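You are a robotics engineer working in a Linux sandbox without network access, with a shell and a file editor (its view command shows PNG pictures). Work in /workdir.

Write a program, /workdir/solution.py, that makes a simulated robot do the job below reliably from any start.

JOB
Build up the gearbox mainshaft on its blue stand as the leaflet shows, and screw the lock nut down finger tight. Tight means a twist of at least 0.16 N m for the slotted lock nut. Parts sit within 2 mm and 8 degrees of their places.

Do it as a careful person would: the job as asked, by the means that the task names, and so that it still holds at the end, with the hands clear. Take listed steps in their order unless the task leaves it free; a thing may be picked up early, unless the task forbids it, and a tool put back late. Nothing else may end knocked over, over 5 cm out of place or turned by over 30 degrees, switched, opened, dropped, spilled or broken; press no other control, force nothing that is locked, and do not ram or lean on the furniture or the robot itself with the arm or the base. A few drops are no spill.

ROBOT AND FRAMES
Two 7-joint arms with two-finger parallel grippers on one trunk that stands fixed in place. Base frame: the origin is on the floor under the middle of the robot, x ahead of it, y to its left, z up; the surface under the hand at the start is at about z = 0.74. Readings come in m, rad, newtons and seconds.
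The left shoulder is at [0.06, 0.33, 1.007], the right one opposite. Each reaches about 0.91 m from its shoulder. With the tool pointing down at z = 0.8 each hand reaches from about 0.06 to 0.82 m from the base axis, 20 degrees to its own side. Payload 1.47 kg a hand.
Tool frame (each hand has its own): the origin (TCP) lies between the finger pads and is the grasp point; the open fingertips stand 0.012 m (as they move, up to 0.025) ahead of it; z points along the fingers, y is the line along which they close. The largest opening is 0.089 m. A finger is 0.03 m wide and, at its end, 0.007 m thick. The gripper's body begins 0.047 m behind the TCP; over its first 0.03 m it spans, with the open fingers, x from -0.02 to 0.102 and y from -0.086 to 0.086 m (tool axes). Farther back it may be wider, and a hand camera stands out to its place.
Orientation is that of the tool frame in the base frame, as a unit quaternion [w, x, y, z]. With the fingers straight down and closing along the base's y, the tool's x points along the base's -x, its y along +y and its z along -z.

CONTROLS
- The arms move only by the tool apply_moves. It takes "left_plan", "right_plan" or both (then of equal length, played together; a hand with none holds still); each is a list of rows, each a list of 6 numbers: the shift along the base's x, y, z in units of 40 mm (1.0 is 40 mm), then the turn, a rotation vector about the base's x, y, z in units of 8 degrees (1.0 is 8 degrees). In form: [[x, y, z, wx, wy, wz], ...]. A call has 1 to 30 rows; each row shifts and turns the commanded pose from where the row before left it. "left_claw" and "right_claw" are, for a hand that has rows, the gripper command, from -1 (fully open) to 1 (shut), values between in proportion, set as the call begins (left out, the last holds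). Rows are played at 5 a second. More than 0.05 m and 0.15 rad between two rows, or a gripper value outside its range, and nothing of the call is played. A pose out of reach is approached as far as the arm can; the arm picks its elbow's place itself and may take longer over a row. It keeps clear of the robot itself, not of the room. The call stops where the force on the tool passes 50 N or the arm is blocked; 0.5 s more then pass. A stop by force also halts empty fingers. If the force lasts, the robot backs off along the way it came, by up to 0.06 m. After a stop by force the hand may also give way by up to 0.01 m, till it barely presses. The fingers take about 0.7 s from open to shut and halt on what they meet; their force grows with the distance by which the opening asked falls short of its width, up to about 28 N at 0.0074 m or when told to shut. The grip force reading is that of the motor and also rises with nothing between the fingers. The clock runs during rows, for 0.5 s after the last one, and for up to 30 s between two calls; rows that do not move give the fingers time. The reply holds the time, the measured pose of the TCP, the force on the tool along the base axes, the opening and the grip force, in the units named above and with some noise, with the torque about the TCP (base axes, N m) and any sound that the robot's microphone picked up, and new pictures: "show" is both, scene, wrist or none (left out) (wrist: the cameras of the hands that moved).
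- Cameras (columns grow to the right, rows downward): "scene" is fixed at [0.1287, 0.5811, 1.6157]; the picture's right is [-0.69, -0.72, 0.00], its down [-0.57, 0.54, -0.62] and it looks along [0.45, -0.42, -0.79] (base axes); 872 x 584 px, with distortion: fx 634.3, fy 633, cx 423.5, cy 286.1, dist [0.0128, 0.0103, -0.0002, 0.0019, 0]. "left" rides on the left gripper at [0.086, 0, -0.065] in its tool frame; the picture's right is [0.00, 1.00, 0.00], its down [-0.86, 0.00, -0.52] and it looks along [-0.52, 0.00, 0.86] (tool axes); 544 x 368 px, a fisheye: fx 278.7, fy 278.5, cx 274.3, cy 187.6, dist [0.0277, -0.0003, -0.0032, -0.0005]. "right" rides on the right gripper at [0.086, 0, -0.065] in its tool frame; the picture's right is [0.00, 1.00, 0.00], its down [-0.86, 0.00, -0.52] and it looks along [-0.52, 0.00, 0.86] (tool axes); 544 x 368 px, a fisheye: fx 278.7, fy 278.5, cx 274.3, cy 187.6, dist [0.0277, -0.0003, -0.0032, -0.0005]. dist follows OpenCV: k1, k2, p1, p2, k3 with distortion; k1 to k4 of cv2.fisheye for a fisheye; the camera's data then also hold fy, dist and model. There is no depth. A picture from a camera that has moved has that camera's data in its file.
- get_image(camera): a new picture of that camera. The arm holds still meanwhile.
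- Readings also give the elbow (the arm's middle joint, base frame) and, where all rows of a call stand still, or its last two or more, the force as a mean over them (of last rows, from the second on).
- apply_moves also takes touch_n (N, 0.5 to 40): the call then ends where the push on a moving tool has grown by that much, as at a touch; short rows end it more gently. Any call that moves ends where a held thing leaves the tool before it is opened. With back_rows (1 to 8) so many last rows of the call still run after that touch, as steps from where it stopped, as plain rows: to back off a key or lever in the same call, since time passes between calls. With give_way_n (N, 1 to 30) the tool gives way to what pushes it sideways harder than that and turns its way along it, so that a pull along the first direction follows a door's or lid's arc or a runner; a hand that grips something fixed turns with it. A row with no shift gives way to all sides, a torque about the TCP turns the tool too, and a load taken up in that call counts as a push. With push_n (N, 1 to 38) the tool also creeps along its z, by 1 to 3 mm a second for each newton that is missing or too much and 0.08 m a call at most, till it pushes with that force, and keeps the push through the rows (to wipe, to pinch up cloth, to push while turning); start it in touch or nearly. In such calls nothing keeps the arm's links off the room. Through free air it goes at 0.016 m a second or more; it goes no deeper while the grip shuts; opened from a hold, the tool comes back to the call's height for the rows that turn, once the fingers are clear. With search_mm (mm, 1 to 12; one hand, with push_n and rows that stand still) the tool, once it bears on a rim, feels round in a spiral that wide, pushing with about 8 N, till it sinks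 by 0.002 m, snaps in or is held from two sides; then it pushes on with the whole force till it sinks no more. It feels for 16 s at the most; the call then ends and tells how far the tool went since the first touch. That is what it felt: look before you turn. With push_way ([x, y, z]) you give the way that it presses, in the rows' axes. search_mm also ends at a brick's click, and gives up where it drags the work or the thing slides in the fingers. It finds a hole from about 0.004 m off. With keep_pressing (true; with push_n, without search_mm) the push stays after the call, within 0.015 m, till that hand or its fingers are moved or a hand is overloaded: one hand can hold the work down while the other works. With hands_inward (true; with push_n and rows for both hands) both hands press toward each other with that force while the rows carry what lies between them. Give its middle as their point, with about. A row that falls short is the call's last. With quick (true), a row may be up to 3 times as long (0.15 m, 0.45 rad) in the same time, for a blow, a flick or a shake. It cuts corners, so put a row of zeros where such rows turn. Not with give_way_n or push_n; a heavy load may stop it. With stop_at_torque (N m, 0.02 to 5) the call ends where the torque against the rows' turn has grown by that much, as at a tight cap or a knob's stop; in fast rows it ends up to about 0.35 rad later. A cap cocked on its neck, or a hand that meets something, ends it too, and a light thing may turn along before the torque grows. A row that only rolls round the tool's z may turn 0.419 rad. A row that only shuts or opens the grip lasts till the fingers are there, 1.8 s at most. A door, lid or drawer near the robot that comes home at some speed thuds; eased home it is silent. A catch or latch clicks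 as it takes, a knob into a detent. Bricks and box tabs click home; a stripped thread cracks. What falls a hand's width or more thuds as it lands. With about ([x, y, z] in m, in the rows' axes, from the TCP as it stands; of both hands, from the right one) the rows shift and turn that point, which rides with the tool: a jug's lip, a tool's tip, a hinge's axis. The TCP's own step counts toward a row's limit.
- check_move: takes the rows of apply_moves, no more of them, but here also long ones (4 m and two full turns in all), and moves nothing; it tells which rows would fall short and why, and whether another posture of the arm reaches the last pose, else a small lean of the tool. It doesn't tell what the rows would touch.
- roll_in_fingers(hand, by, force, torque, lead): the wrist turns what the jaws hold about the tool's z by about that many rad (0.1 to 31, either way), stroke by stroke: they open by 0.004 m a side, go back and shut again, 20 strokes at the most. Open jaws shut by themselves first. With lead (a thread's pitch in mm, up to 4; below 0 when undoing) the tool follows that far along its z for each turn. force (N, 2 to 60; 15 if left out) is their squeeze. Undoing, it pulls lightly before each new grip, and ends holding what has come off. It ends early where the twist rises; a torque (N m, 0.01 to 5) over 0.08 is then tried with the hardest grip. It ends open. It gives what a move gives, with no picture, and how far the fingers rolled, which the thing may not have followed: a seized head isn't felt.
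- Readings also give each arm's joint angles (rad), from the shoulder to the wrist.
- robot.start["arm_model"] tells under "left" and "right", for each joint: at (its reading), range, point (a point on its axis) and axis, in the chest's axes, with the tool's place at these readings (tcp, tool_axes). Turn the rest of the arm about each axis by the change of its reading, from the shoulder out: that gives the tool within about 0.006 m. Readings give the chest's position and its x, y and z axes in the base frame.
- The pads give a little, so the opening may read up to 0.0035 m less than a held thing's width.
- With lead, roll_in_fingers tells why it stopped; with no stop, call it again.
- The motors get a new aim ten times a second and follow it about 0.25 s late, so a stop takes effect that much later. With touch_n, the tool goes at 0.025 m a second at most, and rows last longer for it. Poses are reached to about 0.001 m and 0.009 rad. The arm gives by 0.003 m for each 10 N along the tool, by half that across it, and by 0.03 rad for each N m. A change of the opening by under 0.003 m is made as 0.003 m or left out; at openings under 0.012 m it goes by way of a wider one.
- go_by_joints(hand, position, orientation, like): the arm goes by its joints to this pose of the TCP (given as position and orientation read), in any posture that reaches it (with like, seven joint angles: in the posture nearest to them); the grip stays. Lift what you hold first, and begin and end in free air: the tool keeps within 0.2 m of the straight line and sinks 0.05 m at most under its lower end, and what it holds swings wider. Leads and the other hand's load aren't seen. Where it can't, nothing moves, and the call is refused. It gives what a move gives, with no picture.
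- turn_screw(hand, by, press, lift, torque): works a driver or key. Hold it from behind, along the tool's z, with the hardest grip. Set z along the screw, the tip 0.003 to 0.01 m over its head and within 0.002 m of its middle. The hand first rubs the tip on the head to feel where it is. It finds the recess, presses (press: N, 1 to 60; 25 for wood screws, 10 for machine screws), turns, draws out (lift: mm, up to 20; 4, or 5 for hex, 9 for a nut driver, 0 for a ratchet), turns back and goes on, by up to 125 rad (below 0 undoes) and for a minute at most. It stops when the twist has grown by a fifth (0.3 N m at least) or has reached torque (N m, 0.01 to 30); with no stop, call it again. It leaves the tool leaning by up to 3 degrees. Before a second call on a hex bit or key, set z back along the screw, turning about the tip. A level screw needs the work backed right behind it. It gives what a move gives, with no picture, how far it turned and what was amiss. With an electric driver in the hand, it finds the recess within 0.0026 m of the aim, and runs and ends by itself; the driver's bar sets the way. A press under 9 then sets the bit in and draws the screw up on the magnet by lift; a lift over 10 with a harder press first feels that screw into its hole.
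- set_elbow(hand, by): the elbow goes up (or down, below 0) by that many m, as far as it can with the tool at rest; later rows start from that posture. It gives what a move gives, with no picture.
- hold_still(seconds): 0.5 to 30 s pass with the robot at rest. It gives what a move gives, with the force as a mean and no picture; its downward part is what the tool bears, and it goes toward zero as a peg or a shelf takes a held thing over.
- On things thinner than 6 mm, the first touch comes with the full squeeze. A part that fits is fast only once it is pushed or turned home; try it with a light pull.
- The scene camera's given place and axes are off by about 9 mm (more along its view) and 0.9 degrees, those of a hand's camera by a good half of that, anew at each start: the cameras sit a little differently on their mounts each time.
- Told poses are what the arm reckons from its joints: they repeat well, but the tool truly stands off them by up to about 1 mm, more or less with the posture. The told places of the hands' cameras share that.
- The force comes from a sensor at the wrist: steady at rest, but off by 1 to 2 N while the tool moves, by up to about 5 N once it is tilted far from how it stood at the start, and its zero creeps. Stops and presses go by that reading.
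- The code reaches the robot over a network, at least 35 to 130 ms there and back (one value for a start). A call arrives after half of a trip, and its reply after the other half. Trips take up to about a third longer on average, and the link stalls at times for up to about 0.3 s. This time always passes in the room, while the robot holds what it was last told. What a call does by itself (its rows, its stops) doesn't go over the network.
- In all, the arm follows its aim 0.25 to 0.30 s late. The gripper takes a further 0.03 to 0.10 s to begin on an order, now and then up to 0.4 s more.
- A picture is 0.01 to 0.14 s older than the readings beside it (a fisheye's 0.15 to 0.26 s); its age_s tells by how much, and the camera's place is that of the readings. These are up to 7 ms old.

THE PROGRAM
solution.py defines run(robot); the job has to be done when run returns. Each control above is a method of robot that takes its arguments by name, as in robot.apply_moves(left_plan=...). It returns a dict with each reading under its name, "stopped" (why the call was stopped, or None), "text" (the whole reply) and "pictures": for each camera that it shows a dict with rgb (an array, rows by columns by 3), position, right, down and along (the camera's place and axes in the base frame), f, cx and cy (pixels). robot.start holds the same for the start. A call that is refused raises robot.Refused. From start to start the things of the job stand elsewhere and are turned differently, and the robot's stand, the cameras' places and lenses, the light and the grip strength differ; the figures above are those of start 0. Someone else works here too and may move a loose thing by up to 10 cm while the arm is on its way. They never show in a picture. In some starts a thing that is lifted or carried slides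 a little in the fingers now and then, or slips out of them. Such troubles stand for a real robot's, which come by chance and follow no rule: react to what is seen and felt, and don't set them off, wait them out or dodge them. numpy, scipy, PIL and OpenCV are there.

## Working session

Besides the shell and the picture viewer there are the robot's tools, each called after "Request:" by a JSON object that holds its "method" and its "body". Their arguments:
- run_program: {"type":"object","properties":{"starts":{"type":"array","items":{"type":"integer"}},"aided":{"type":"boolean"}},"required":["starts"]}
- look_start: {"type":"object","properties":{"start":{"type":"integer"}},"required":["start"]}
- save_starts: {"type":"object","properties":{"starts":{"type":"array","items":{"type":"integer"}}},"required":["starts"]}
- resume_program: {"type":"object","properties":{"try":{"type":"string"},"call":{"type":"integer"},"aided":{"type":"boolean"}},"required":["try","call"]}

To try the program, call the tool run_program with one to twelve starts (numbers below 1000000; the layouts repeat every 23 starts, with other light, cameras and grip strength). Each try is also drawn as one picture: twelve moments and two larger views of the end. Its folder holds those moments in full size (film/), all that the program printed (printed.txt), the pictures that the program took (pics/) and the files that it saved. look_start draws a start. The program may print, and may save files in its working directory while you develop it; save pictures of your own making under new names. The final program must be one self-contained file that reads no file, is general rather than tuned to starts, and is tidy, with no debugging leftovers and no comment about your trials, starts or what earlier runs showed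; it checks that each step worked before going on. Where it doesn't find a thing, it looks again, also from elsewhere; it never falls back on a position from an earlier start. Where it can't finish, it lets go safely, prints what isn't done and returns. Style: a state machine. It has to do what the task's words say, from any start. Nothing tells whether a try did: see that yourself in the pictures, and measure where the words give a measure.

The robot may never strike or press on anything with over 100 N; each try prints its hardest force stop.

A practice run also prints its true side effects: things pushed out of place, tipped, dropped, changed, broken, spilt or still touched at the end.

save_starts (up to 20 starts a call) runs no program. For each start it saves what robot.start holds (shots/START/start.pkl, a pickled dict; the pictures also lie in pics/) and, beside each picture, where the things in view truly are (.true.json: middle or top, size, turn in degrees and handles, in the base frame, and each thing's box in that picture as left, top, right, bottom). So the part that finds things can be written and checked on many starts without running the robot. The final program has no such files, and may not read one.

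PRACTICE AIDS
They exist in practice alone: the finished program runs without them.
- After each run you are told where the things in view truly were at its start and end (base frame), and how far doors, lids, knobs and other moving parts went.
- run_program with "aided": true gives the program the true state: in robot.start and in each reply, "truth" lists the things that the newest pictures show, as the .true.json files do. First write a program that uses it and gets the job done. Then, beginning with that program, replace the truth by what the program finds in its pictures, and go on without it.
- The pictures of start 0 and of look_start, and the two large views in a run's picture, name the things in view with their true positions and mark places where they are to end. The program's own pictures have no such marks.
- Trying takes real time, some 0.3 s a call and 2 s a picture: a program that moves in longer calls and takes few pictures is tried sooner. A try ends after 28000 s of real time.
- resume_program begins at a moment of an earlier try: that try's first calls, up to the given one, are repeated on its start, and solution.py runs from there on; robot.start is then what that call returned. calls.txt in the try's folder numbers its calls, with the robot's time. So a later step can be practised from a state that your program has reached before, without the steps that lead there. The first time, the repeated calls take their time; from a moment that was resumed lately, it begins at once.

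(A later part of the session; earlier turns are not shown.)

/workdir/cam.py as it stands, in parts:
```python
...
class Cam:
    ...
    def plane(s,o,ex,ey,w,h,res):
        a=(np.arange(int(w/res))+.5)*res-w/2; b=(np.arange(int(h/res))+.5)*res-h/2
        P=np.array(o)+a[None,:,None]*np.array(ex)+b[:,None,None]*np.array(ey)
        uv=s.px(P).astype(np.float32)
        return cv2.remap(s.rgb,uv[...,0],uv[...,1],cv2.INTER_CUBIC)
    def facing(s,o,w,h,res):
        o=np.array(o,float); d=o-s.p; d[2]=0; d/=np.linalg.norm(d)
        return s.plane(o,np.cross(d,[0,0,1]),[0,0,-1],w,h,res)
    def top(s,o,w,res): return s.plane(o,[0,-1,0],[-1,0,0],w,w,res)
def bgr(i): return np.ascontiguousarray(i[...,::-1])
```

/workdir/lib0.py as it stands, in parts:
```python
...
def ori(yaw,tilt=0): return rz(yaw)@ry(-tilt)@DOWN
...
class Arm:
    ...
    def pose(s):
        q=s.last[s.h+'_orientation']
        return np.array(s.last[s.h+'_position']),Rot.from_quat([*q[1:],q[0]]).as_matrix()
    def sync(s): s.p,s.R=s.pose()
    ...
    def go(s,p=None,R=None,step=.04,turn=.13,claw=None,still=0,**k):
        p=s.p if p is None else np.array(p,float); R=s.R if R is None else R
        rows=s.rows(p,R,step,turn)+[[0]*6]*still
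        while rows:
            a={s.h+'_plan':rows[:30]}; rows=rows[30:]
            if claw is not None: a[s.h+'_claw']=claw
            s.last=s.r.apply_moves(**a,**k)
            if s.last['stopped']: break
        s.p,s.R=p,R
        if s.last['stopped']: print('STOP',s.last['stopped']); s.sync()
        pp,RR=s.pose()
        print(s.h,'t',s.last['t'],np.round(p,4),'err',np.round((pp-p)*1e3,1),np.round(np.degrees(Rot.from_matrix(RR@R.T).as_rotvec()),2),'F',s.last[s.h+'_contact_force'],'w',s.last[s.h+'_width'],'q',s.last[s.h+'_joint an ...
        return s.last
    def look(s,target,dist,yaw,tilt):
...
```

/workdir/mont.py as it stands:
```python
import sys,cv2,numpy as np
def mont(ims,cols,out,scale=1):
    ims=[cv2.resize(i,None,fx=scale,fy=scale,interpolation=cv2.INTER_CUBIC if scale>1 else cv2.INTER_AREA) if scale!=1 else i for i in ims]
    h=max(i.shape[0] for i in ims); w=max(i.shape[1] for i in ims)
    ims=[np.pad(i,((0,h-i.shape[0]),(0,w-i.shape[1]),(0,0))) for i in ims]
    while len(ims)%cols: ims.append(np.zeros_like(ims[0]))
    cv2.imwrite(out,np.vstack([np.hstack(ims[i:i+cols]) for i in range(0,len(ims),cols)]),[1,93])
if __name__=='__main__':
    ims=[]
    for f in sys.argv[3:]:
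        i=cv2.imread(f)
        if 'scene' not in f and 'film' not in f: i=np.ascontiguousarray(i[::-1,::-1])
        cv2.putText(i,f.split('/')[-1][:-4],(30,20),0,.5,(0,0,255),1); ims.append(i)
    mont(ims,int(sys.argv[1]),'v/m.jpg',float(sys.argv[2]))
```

View /workdir/v/m.jpg

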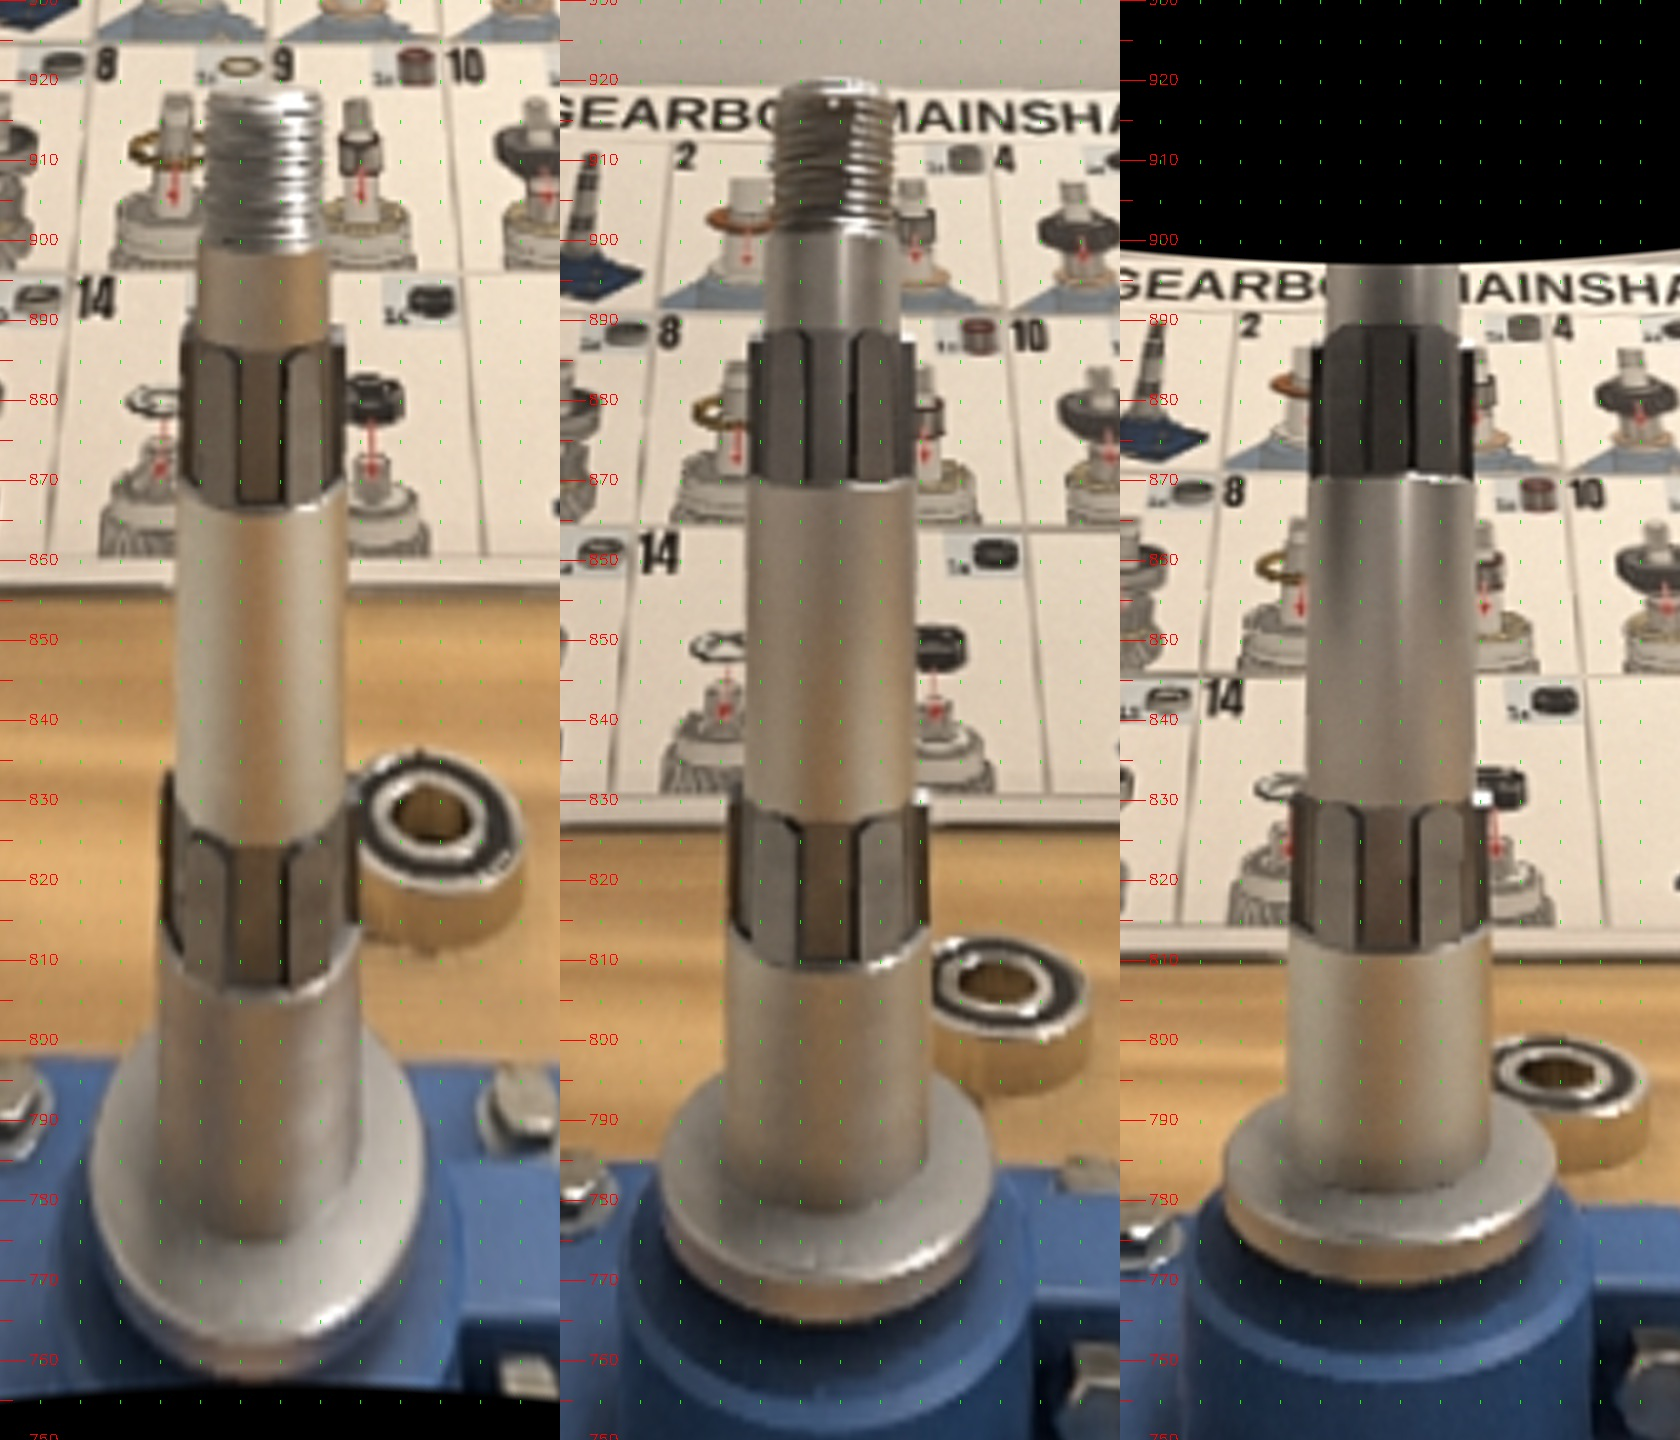

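```bash
cd /workdir; python3 - <<'E'
from cam import *
from mont import mont
d='runs/004_start0/pics/'
ims=[]
for n,o in (('019',[.42,.412,.766]),('021',[.42,.412,.766]),('026',[.68,.441,.764]),('028',[.68,.441,.764]),('033',[.822,.471,.764]),('043',[.354,.231,.758]),('050',[.474,.151,.764]),('055',[.558,.226,.761]),('060',[.712,.26,.752]),('060',[.734,.143,.752]),('065',[.649,.021,.764]),('072',[.569,-.072,.761]),('080',[.434,-.078,.76]),('080',[.499,-.073,.774]),('055',[.565,.118,.755]),('012',[.558,.226,.761])):
    c=Cam(d+n+'_left')
    im=bgr(c.top(o,.08,.0002))
    for k in range(0,401,25): 
        cv2.line(im,(k,198),(k,202),(0,255,0),1); cv2.line(im,(198,k),(202,k),(0,255,0),1)
    ims.append(im)
for n,o in (('041',[.354,.231,.755]),('048',[.474,.151,.755]),('067',[.649,.021,.76]),('075',[.569,-.072,.76]),('082',[.434,-.078,.76]),('082',[.499,-.073,.76]),('048',[.558,.226,.755]),('041',[.42,.412,.755])):
    c=Cam(d+n+'_left'); ims.append(bgr(c.facing(o,.08,.05,.0002)))
a=np.vstack([np.hstack(ims[i:i+4]) for i in range(0,24,4)])
cv2.imwrite('v/m.jpg',a)
E
```

```text
(no output)
```

View /workdir/v/m.jpg

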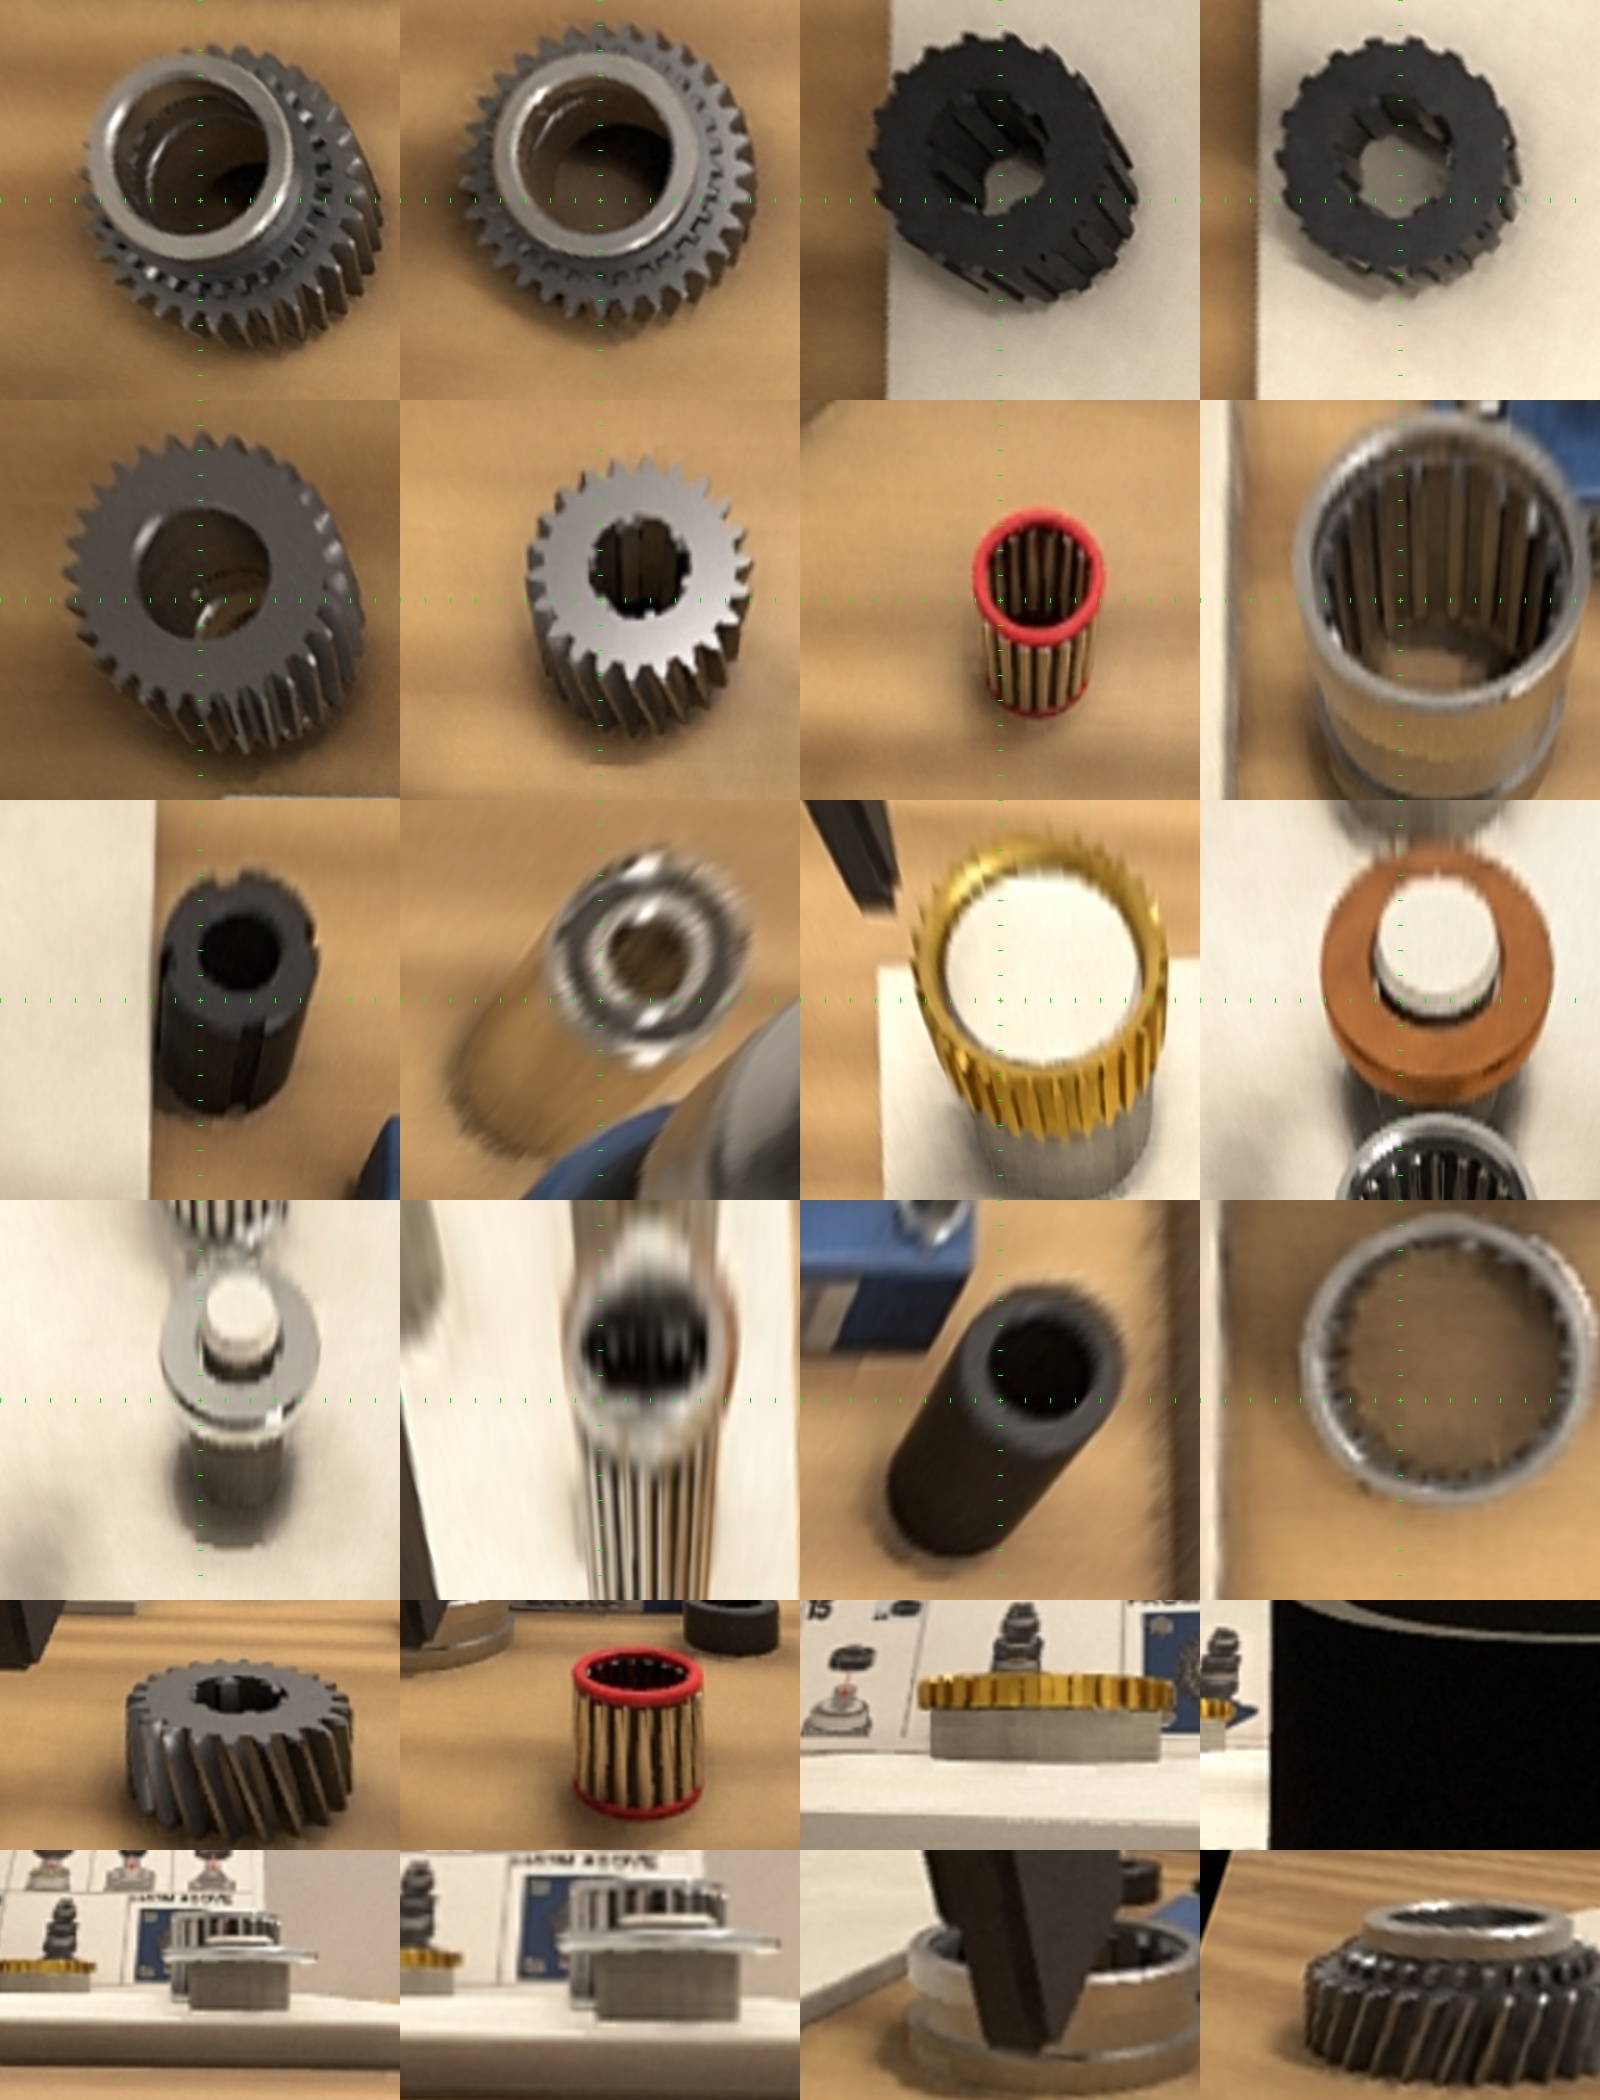

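```bash
cd /workdir; python3 - <<'E'
import re
s=open('lib0.py').read()
s=s.replace("""        pp,RR=s.pose()
""","""        pp,RR=s.pose()
        if np.linalg.norm(pp-p)>.004 and not s.last['stopped'] and 'short' in s.last['text']: print('SHORT',s.last['text'][:300]); s.sync()
""")
open('lib0.py','w').write(s)
E
cat shots/3/pics/000_scene.json
cat > solution.py <<'E'
import sys,os
sys.path.insert(0,'/workdir')
from lib0 import *
import json
def run(robot):
    L=Arm(robot,'left'); R=Arm(robot,'right')
    c=robot.start['pictures']['scene']
    P=c['position']+c['along']*.40+c['down']*.06
    print(P)
    yaw=np.degrees(np.arctan2(c['along'][1],c['along'][0]))-90
    L.go([.35,.4,1.15])
    log=[]
    for y in (yaw,yaw-90):
        for w in (-1,-.35,.3,1):
            R.go(P+[0,0,.05],ori(y),claw=w,still=3); robot.get_image(camera='scene'); robot.get_image(camera='right')
            p,M=R.pose(); log.append([p.tolist(),M.tolist(),R.last['right_width']])
    json.dump(log,open('log.json','w'))
    r=robot.check_move(right_plan=[[20,0,0,0,0,0]]); print(r)
    r=robot.apply_moves(right_plan=[[1,0,0,0,0,0]]*15); print(r)
    r=robot.apply_moves(right_plan=[[0,0,0,0,0,0]]*2); print(r['text'])
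    r=robot.apply_moves(right_plan=[[-1,0,0,0,0,0]]*2); print(r['text'])
E
```

```text
{"position": [0.3622, -0.6442, 1.2327], "right": [0.9519, -0.3064, 0.0], "down": [-0.1103, -0.3425, -0.933], "along": [0.2859, 0.8881, -0.3598], "f": 652.0, "cx": 423.5, "cy": 286.1, "fy": 650.7, "dist": [0.0128, 0.0103, -0.0002, 0.0019, 0], "model": "radial", "age_s": 0.098}
```

Request:
{"method": "run_program", "body": {"starts": [3]}}

```text
start 3: the program ran to its end; ended at 29 s after 29 calls; force stops 0; side effects: none; picture: runs/005_start3/film.png
truly, at the start (base frame, m): bronze thrust washer middle [0.66, -0.068, 0.759], turned -90.0 degrees; large needle bearing middle [0.416, 0.133, 0.753], turned 128.0 degrees; large gear middle [0.768, 0.474, 0.759], turned 97.0 degrees; brass synchro ring middle [0.743, 0.022, 0.761], turned -90.0 degrees; splined hub middle [0.491, 0.194, 0.748], turned 95.0 degrees; grooved sleeve middle [0.735, 0.204, 0.75], turned 113.0 degrees; brass synchro ring middle [0.743, -0.068, 0.761], turned -90.0 degrees; small needle bearing middle [0.552, 0.198, 0.752], turned 170.0 degrees; medium gear middle [0.587, 0.548, 0.752], turned 172.0 degrees; black spacer middle [0.702, -0.161, 0.747], turned -108.0 degrees; small gear middle [0.472, 0.268, 0.756], turned 150.0 degrees; ball bearing middle [0.585, -0.104, 0.754], turned -2.0 degrees; steel washer middle [0.525, -0.068, 0.759], turned -90.0 degrees; slotted lock nut middle [0.615, 0.348, 0.754], turned -170.0 degrees
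truly, at the end (base frame, m): bronze thrust washer middle [0.66, -0.068, 0.759], turned -90.0 degrees; large needle bearing middle [0.416, 0.133, 0.753], turned 128.0 degrees; large gear middle [0.768, 0.474, 0.759], turned 97.0 degrees; brass synchro ring middle [0.743, 0.022, 0.761], turned -90.0 degrees; splined hub middle [0.491, 0.194, 0.748], turned 95.0 degrees; grooved sleeve middle [0.735, 0.204, 0.75], turned 113.0 degrees; brass synchro ring middle [0.743, -0.068, 0.761], turned -90.0 degrees; small needle bearing middle [0.552, 0.198, 0.752], turned 170.0 degrees; medium gear middle [0.587, 0.548, 0.752], turned 172.0 degrees; black spacer middle [0.702, -0.161, 0.747], turned -108.0 degrees; small gear middle [0.472, 0.268, 0.756], turned 150.0 degrees; ball bearing middle [0.585, -0.104, 0.754], turned -2.0 degrees; steel washer middle [0.525, -0.068, 0.759], turned -90.0 degrees; slotted lock nut middle [0.615, 0.348, 0.754], turned -170.0 degrees; yellow hose plug middle [0.656, -0.317, 0.747], turned -90.0 degrees; yellow hose plug middle [0.656, -0.369, 0.747], turned -90.0 degrees
e': [0.03, -0.01, 0.01], 'left_width': 0.0888, 'left_grip_force': 0.1, 'left_joint angles': [1.03, -0.873, -0.648, 1.976, -0.506, 1.883, -2.735], 'left_elbow': [-0.0148, 0.5149, 1.2281], 'right_position': [0.6983, -0.3092, 1.0829], 'right_orientation': [0.0, 0.808, 0.589, 0.0], 'right_contact_force': [0.0, -0.1, 0.2], 'right_torque': [0.01, 0.02, 0.01], 'right_width': 0.0, 'right_grip_force': 22.8, 'right_joint angles': [0.152, 0.909, -0.59, 0.38, 0.483, 1.904, -1.328], 'right_elbow': [0.319, -0.32, 1.1529], 'right hand out of reach, approached as far as the arm can': 'row 6 (row 6: the arm is stretched; short by 0.011 m and 0.0 rad)', "right joints allow a turn about the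 tool's z of": [4.363, -1.745], 'chest position': [-0.0, -0.0, 1.0069], 'chest axes': [[1.0, 0.0, 0.0001], [0.0, 1.0, -0.0001], [-0.0001, 0.0001, 1.0]], 'pictures': {}}
t: 26.4
left_position: [0.3503, 0.399, 1.1505]
left_orientation: [0.0, 0.0, 1.0, 0.0]
left_contact_force: [-0.1, -0.2, 0.0]
left_mean force: [-0.03, -0.18, -0.03]
left_torque: [0.02, -0.01, 0.01]
left_width: 0.0888
left_grip_force: 0.0
left_joint angles: [1.03, -0.873, -0.648, 1.976, -0.508, 1.883, -2.735]
left_elbow: [-0.0148, 0.5149, 1.2281]
right_position: [0.6979, -0.3106, 1.0823]
right_orientation: [-0.001, 0.808, 0.589, 0.0]
right_contact_force: [-0.1, 0.1, -0.1]
right_mean force: [-0.02, -0.13, -0.05]
right_torque: [-0.02, -0.01, 0.01]
right_width: 0.0
right_grip_force: 22.7
right_joint angles: [0.152, 0.908, -0.588, 0.384, 0.482, 1.904, -1.33]
right_elbow: [0.319, -0.32, 1.1529]
right joints allow a turn about the tool's z of: [4.363, -1.745]
chest position: [-0.0, -0.0001, 1.0069]
chest axes: [[1.0, 0.0, 0.0], [0.0, 1.0, 0.0], [0.0, 0.0, 1.0]]
t: 28.5
left_position: [0.3503, 0.3989, 1.1504]
left_orientation: [0.0, 0.0, 1.0, 0.0]
left_contact_force: [-0.1, -0.2, 0.1]
left_torque: [0.04, -0.01, 0.0]
left_width: 0.0888
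left_grip_force: 0.0
left_joint angles: [1.03, -0.873, -0.648, 1.977, -0.506, 1.883, -2.735]
left_elbow: [-0.0151, 0.5161, 1.2282]
right_position: [0.6184, -0.3104, 1.082]
right_orientation: [-0.001, 0.808, 0.589, -0.001]
right_contact_force: [0.2, -0.3, 0.1]
right_torque: [0.04, 0.04, 0.0]
right_width: 0.0
right_grip_force: 22.8
right_joint angles: [0.63, 0.391, -0.798, 1.319, 0.276, 1.546, -1.396]
right_elbow: [0.1999, -0.275, 1.2639]
right joints allow a turn about the tool's z of: [4.887, -1.745]
chest position: [-0.0, -0.0001, 1.0069]
chest axes: [[1.0, 0.0, 0.0], [0.0, 1.0, 0.0], [0.0, 0.0, 1.0]]
```

```bash
cd /workdir; head -12 runs/005_start3/printed.txt | cut -c1-900; python3 - <<'E'
from cam import *
from mont import mont
import glob
d='runs/005_start3/'
log=json.load(open(d+'log.json'))
fs=sorted(glob.glob(d+'pics/*scene.png'))[1:]
ims=[]
for i in (0,2,4,5,6,7):
    c=Cam(fs[i]); p,M,w=log[i]; p=np.array(p); M=np.array(M); res=.0004
    ex=M[:,0] if i<4 else M[:,1]
    im=bgr(c.plane(p-M[:,2]*.08,ex,M[:,2],.24,.26,res))
    im=(255*(im/255.)**.6).astype(np.uint8)
    for a in range(-120,121,10):
        for b in range(-210,51,10):
            cv2.circle(im,(int((a/1e3+.12)/res),int((b/1e3+.21)/res)),2 if a%50==0 and b%50==0 else 1,(0,0,255) if a==0 or b==0 else (0,255,0),-1)
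    cv2.putText(im,str(w),(10,20),0,.6,(0,0,255),2)
    ims.append(im)
mont(ims,3,'v/m.jpg')
E
```

```text
[ 0.469942 -0.30951   1.0328  ]
left t 2.8 [0.35 0.4  1.15] err [ 0.3 -1.  -0.5] [0. 0. 0.] F [-0.1, 0.0, 0.1] w 0.0888 q [1.03, -0.873, -0.649, 1.979, -0.508, 1.881, -2.733]
right t 5.2 [ 0.4699 -0.3095  1.0828] err [-0.2 -0.7  0.3] [-0.15 -0.21  0.01] F [-0.3, 0.1, 0.0] w 0.0888 q [1.072, -0.382, -0.834, 1.944, -0.286, 1.463, -2.525]
right t 7.1 [ 0.4699 -0.3095  1.0828] err [-0.2 -0.6  0.4] [-0.15 -0.21  0.01] F [-0.3, 0.1, -0.1] w 0.06 q [1.072, -0.382, -0.834, 1.944, -0.286, 1.463, -2.525]
right t 9.2 [ 0.4699 -0.3095  1.0828] err [-0.2 -0.6  0.4] [-0.15 -0.21  0.01] F [-0.1, -0.1, -0.1] w 0.0308 q [1.072, -0.382, -0.834, 1.944, -0.286, 1.463, -2.525]
right t 11.2 [ 0.4699 -0.3095  1.0828] err [-0.2 -0.6  0.4] [-0.15 -0.21  0.01] F [0.0, 0.0, -0.1] w 0.0 q [1.072, -0.382, -0.834, 1.944, -0.286, 1.463, -2.525]
right t 15.3 [ 0.4699 -0.3095  1.0828] err [ 0.3 -0.5  0. ] [-0.16  0.03  0.19] F [-0.1, 0.0, 0.0] w 0.0888 q [0.778, -0.29, -0.62, 1.946, -0.171, 1.436, -1.059]
right t 17.4 [ 0.4699 -0.3095  1.0828] err [ 0.3 -0.5  0.1] [-0.16  0.03  0.19] F [-0.2, -0.2, 0.0] w 0.06 q [0.778, -0.29, -0.62, 1.946, -0.171, 1.436, -1.059]
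right t 19.2 [ 0.4699 -0.3095  1.0828] err [ 0.3 -0.5  0.1] [-0.16  0.03  0.19] F [-0.1, 0.0, 0.0] w 0.0308 q [0.778, -0.29, -0.62, 1.946, -0.171, 1.436, -1.059]
right t 21.3 [ 0.4699 -0.3095  1.0828] err [ 0.3 -0.5  0.1] [-0.16  0.03  0.19] F [-0.2, 0.1, -0.1] w 0.0 q [0.778, -0.29, -0.62, 1.946, -0.171, 1.436, -1.059]
{'stopped': None, 'text': 'right hand would fall short: row 1 (row 1: the arm is stretched; short by 0.571 m and 0.0 rad; no clear posture reaches the last pose from here)', 'right hand would fall short': 'row 1 (row 1: the arm is stretched; short by 0.571 m and 0.0 rad; no clear posture reaches the last pose from here)', 'pictures': {}}
{'stopped': None, 'text': "t: 24.6\nleft_position: [0.3503, 0.399, 1.1505]\nleft_orientation: [0.0, 0.0, 1.0, 0.0]\nleft_contact_force: [-0.1, -0.2, 0.1]\nleft_torque: [0.03, -0.01, 0.01]\nleft_width: 0.0888\nleft_grip_force: 0.1\nleft_joint angles: [1.03, -0.873, -0.648, 1.976, -0.506, 1.883, -2.735]\nleft_elbow: [-0.0148, 0.5149, 1.2281]\nright_position: [0.6983, -0.3092, 1.0829]\nright_orientation: [0.0, 0.808, 0.589, 0.0]\nright_contact_force: [0.0, -0.1, 0.2]\nright_torque: [0.01, 0.02, 0.01]\nright_width: 0.0\nright_grip_force: 22.8\nright_joint angles: [0.152, 0.909, -0.59, 0.38, 0.483, 1.904, -1.328]\nright_elbow: [0.319, -0.32, 1.1529]\nright hand out of reach, approached as far as the arm can: row 6 (row 6: the arm is stretched; short by 0.011 m and 0.0 rad)\nright joints allow a turn about the tool's z of: [4.363, -1.745]\nchest position: [-0.0, -0.0, 1.0069]\nchest axes: [[1.
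```

View /workdir/v/m.jpg

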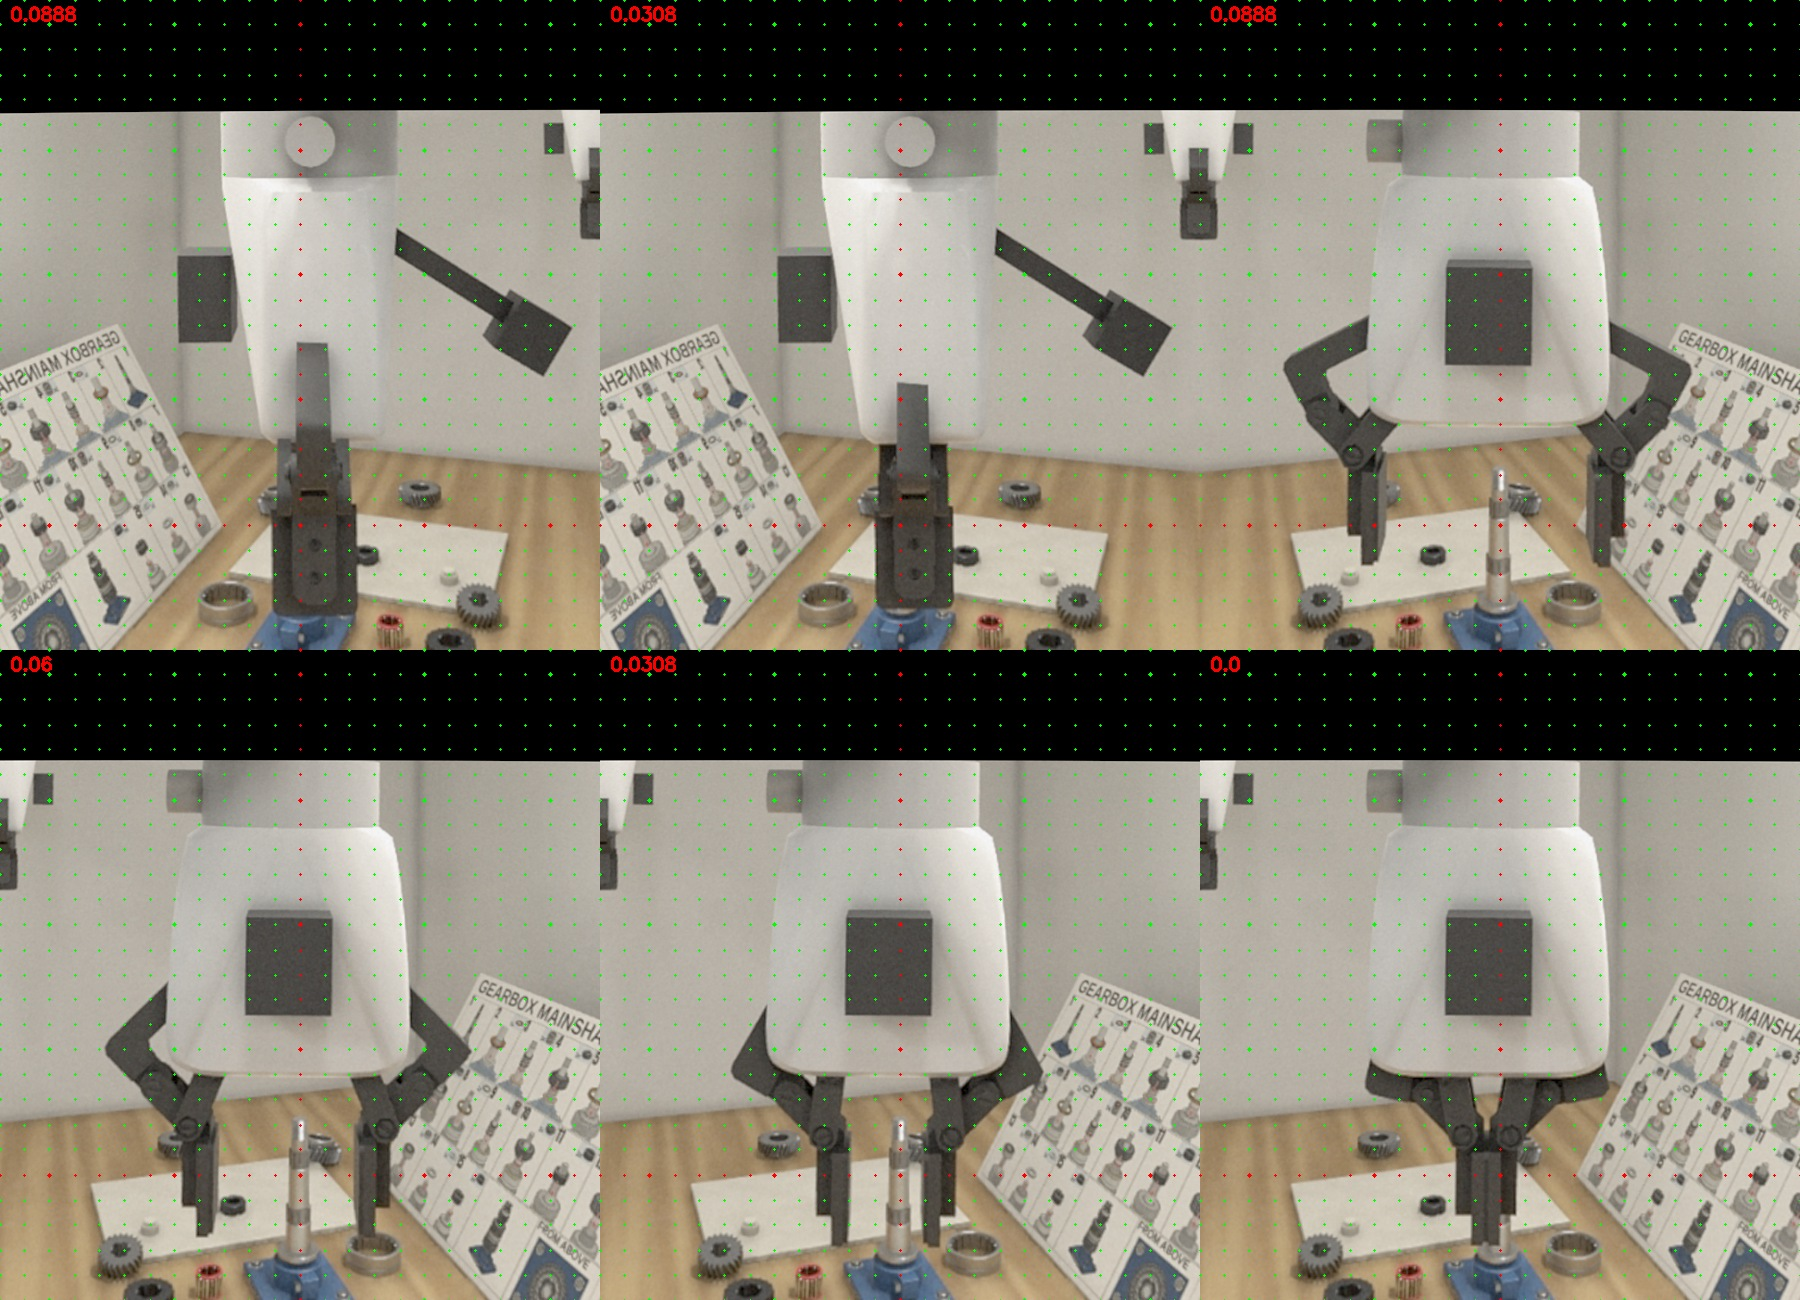

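```bash
cd /workdir; python3 - <<'E'
from cam import *
from mont import mont
ims=[]
for s in range(23):
    c=Cam(f'shots/{s}/pics/000_left')
    res=.002; W=1.1
    im=c.top([.6,.2,.75],W,res)
    f=im.astype(float); b=(f[...,2]>f[...,0]*1.25+8)&(f[...,2]>f[...,1]*1.1)
    n,l,st,ce=cv2.connectedComponentsWithStats(cv2.morphologyEx(b.astype(np.uint8),cv2.MORPH_CLOSE,np.ones((7,7))))
    best=None
    for i in range(1,n):
        x=.6+W/2-ce[i][1]*res; y=.2+W/2-ce[i][0]*res
        if x<.78 and y>-.15 and (best is None or st[i,4]>st[best,4]): best=i
    (u,v),(w,h),a=cv2.minAreaRect(np.argwhere(l==best)[:,::-1].astype(np.float32))
    x=.6+W/2-v*res; y=.2+W/2-u*res
    print(s,round(x,3),round(y,3),round(w*2),round(h*2),round(a),'dl',round(np.hypot(x-.06,y-.33),3),'dr',round(np.hypot(x-.06,y+.33),3))
    im=bgr(im)[70:470]; cv2.putText(im,str(s),(10,30),0,1,(0,0,255),2); ims.append(im)
mont([ims[i] for i in (1,4,7,11,12,13,15,16,17,20,21,22)],3,'v/m.jpg')
E
```

```text
0 0.645 0.162 82 96 90 dl 0.609 dr 0.764
1 0.624 0.127 84 102 90 dl 0.599 dr 0.726
2 0.633 0.184 86 104 90 dl 0.591 dr 0.77
3 0.633 0.178 82 96 90 dl 0.593 dr 0.766
4 0.629 0.132 86 96 90 dl 0.602 dr 0.733
5 0.643 0.075 86 102 90 dl 0.636 dr 0.71
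6 0.639 0.078 82 96 90 dl 0.631 dr 0.708
7 0.641 0.175 98 84 2 dl 0.601 dr 0.77
8 0.623 0.264 78 92 90 dl 0.567 dr 0.818
9 0.638 0.12 92 96 90 dl 0.615 dr 0.733
10 0.636 0.179 84 98 90 dl 0.595 dr 0.769
11 0.635 0.073 98 82 0 dl 0.63 dr 0.702
12 0.644 0.225 88 102 90 dl 0.593 dr 0.806
13 0.644 0.23 81 100 85 dl 0.592 dr 0.808
14 0.642 0.127 84 98 90 dl 0.616 dr 0.74
15 0.633 0.081 98 82 0 dl 0.625 dr 0.705
16 0.633 0.168 98 85 1 dl 0.596 dr 0.759
17 0.637 0.178 86 100 90 dl 0.597 dr 0.769
18 0.63 0.225 83 99 88 dl 0.58 dr 0.795
19 0.644 0.222 84 96 90 dl 0.594 dr 0.804
20 0.638 0.274 80 104 90 dl 0.581 dr 0.836
21 0.638 0.07 84 96 90 dl 0.634 dr 0.703
22 0.632 0.174 84 96 90 dl 0.593 dr 0.762
```

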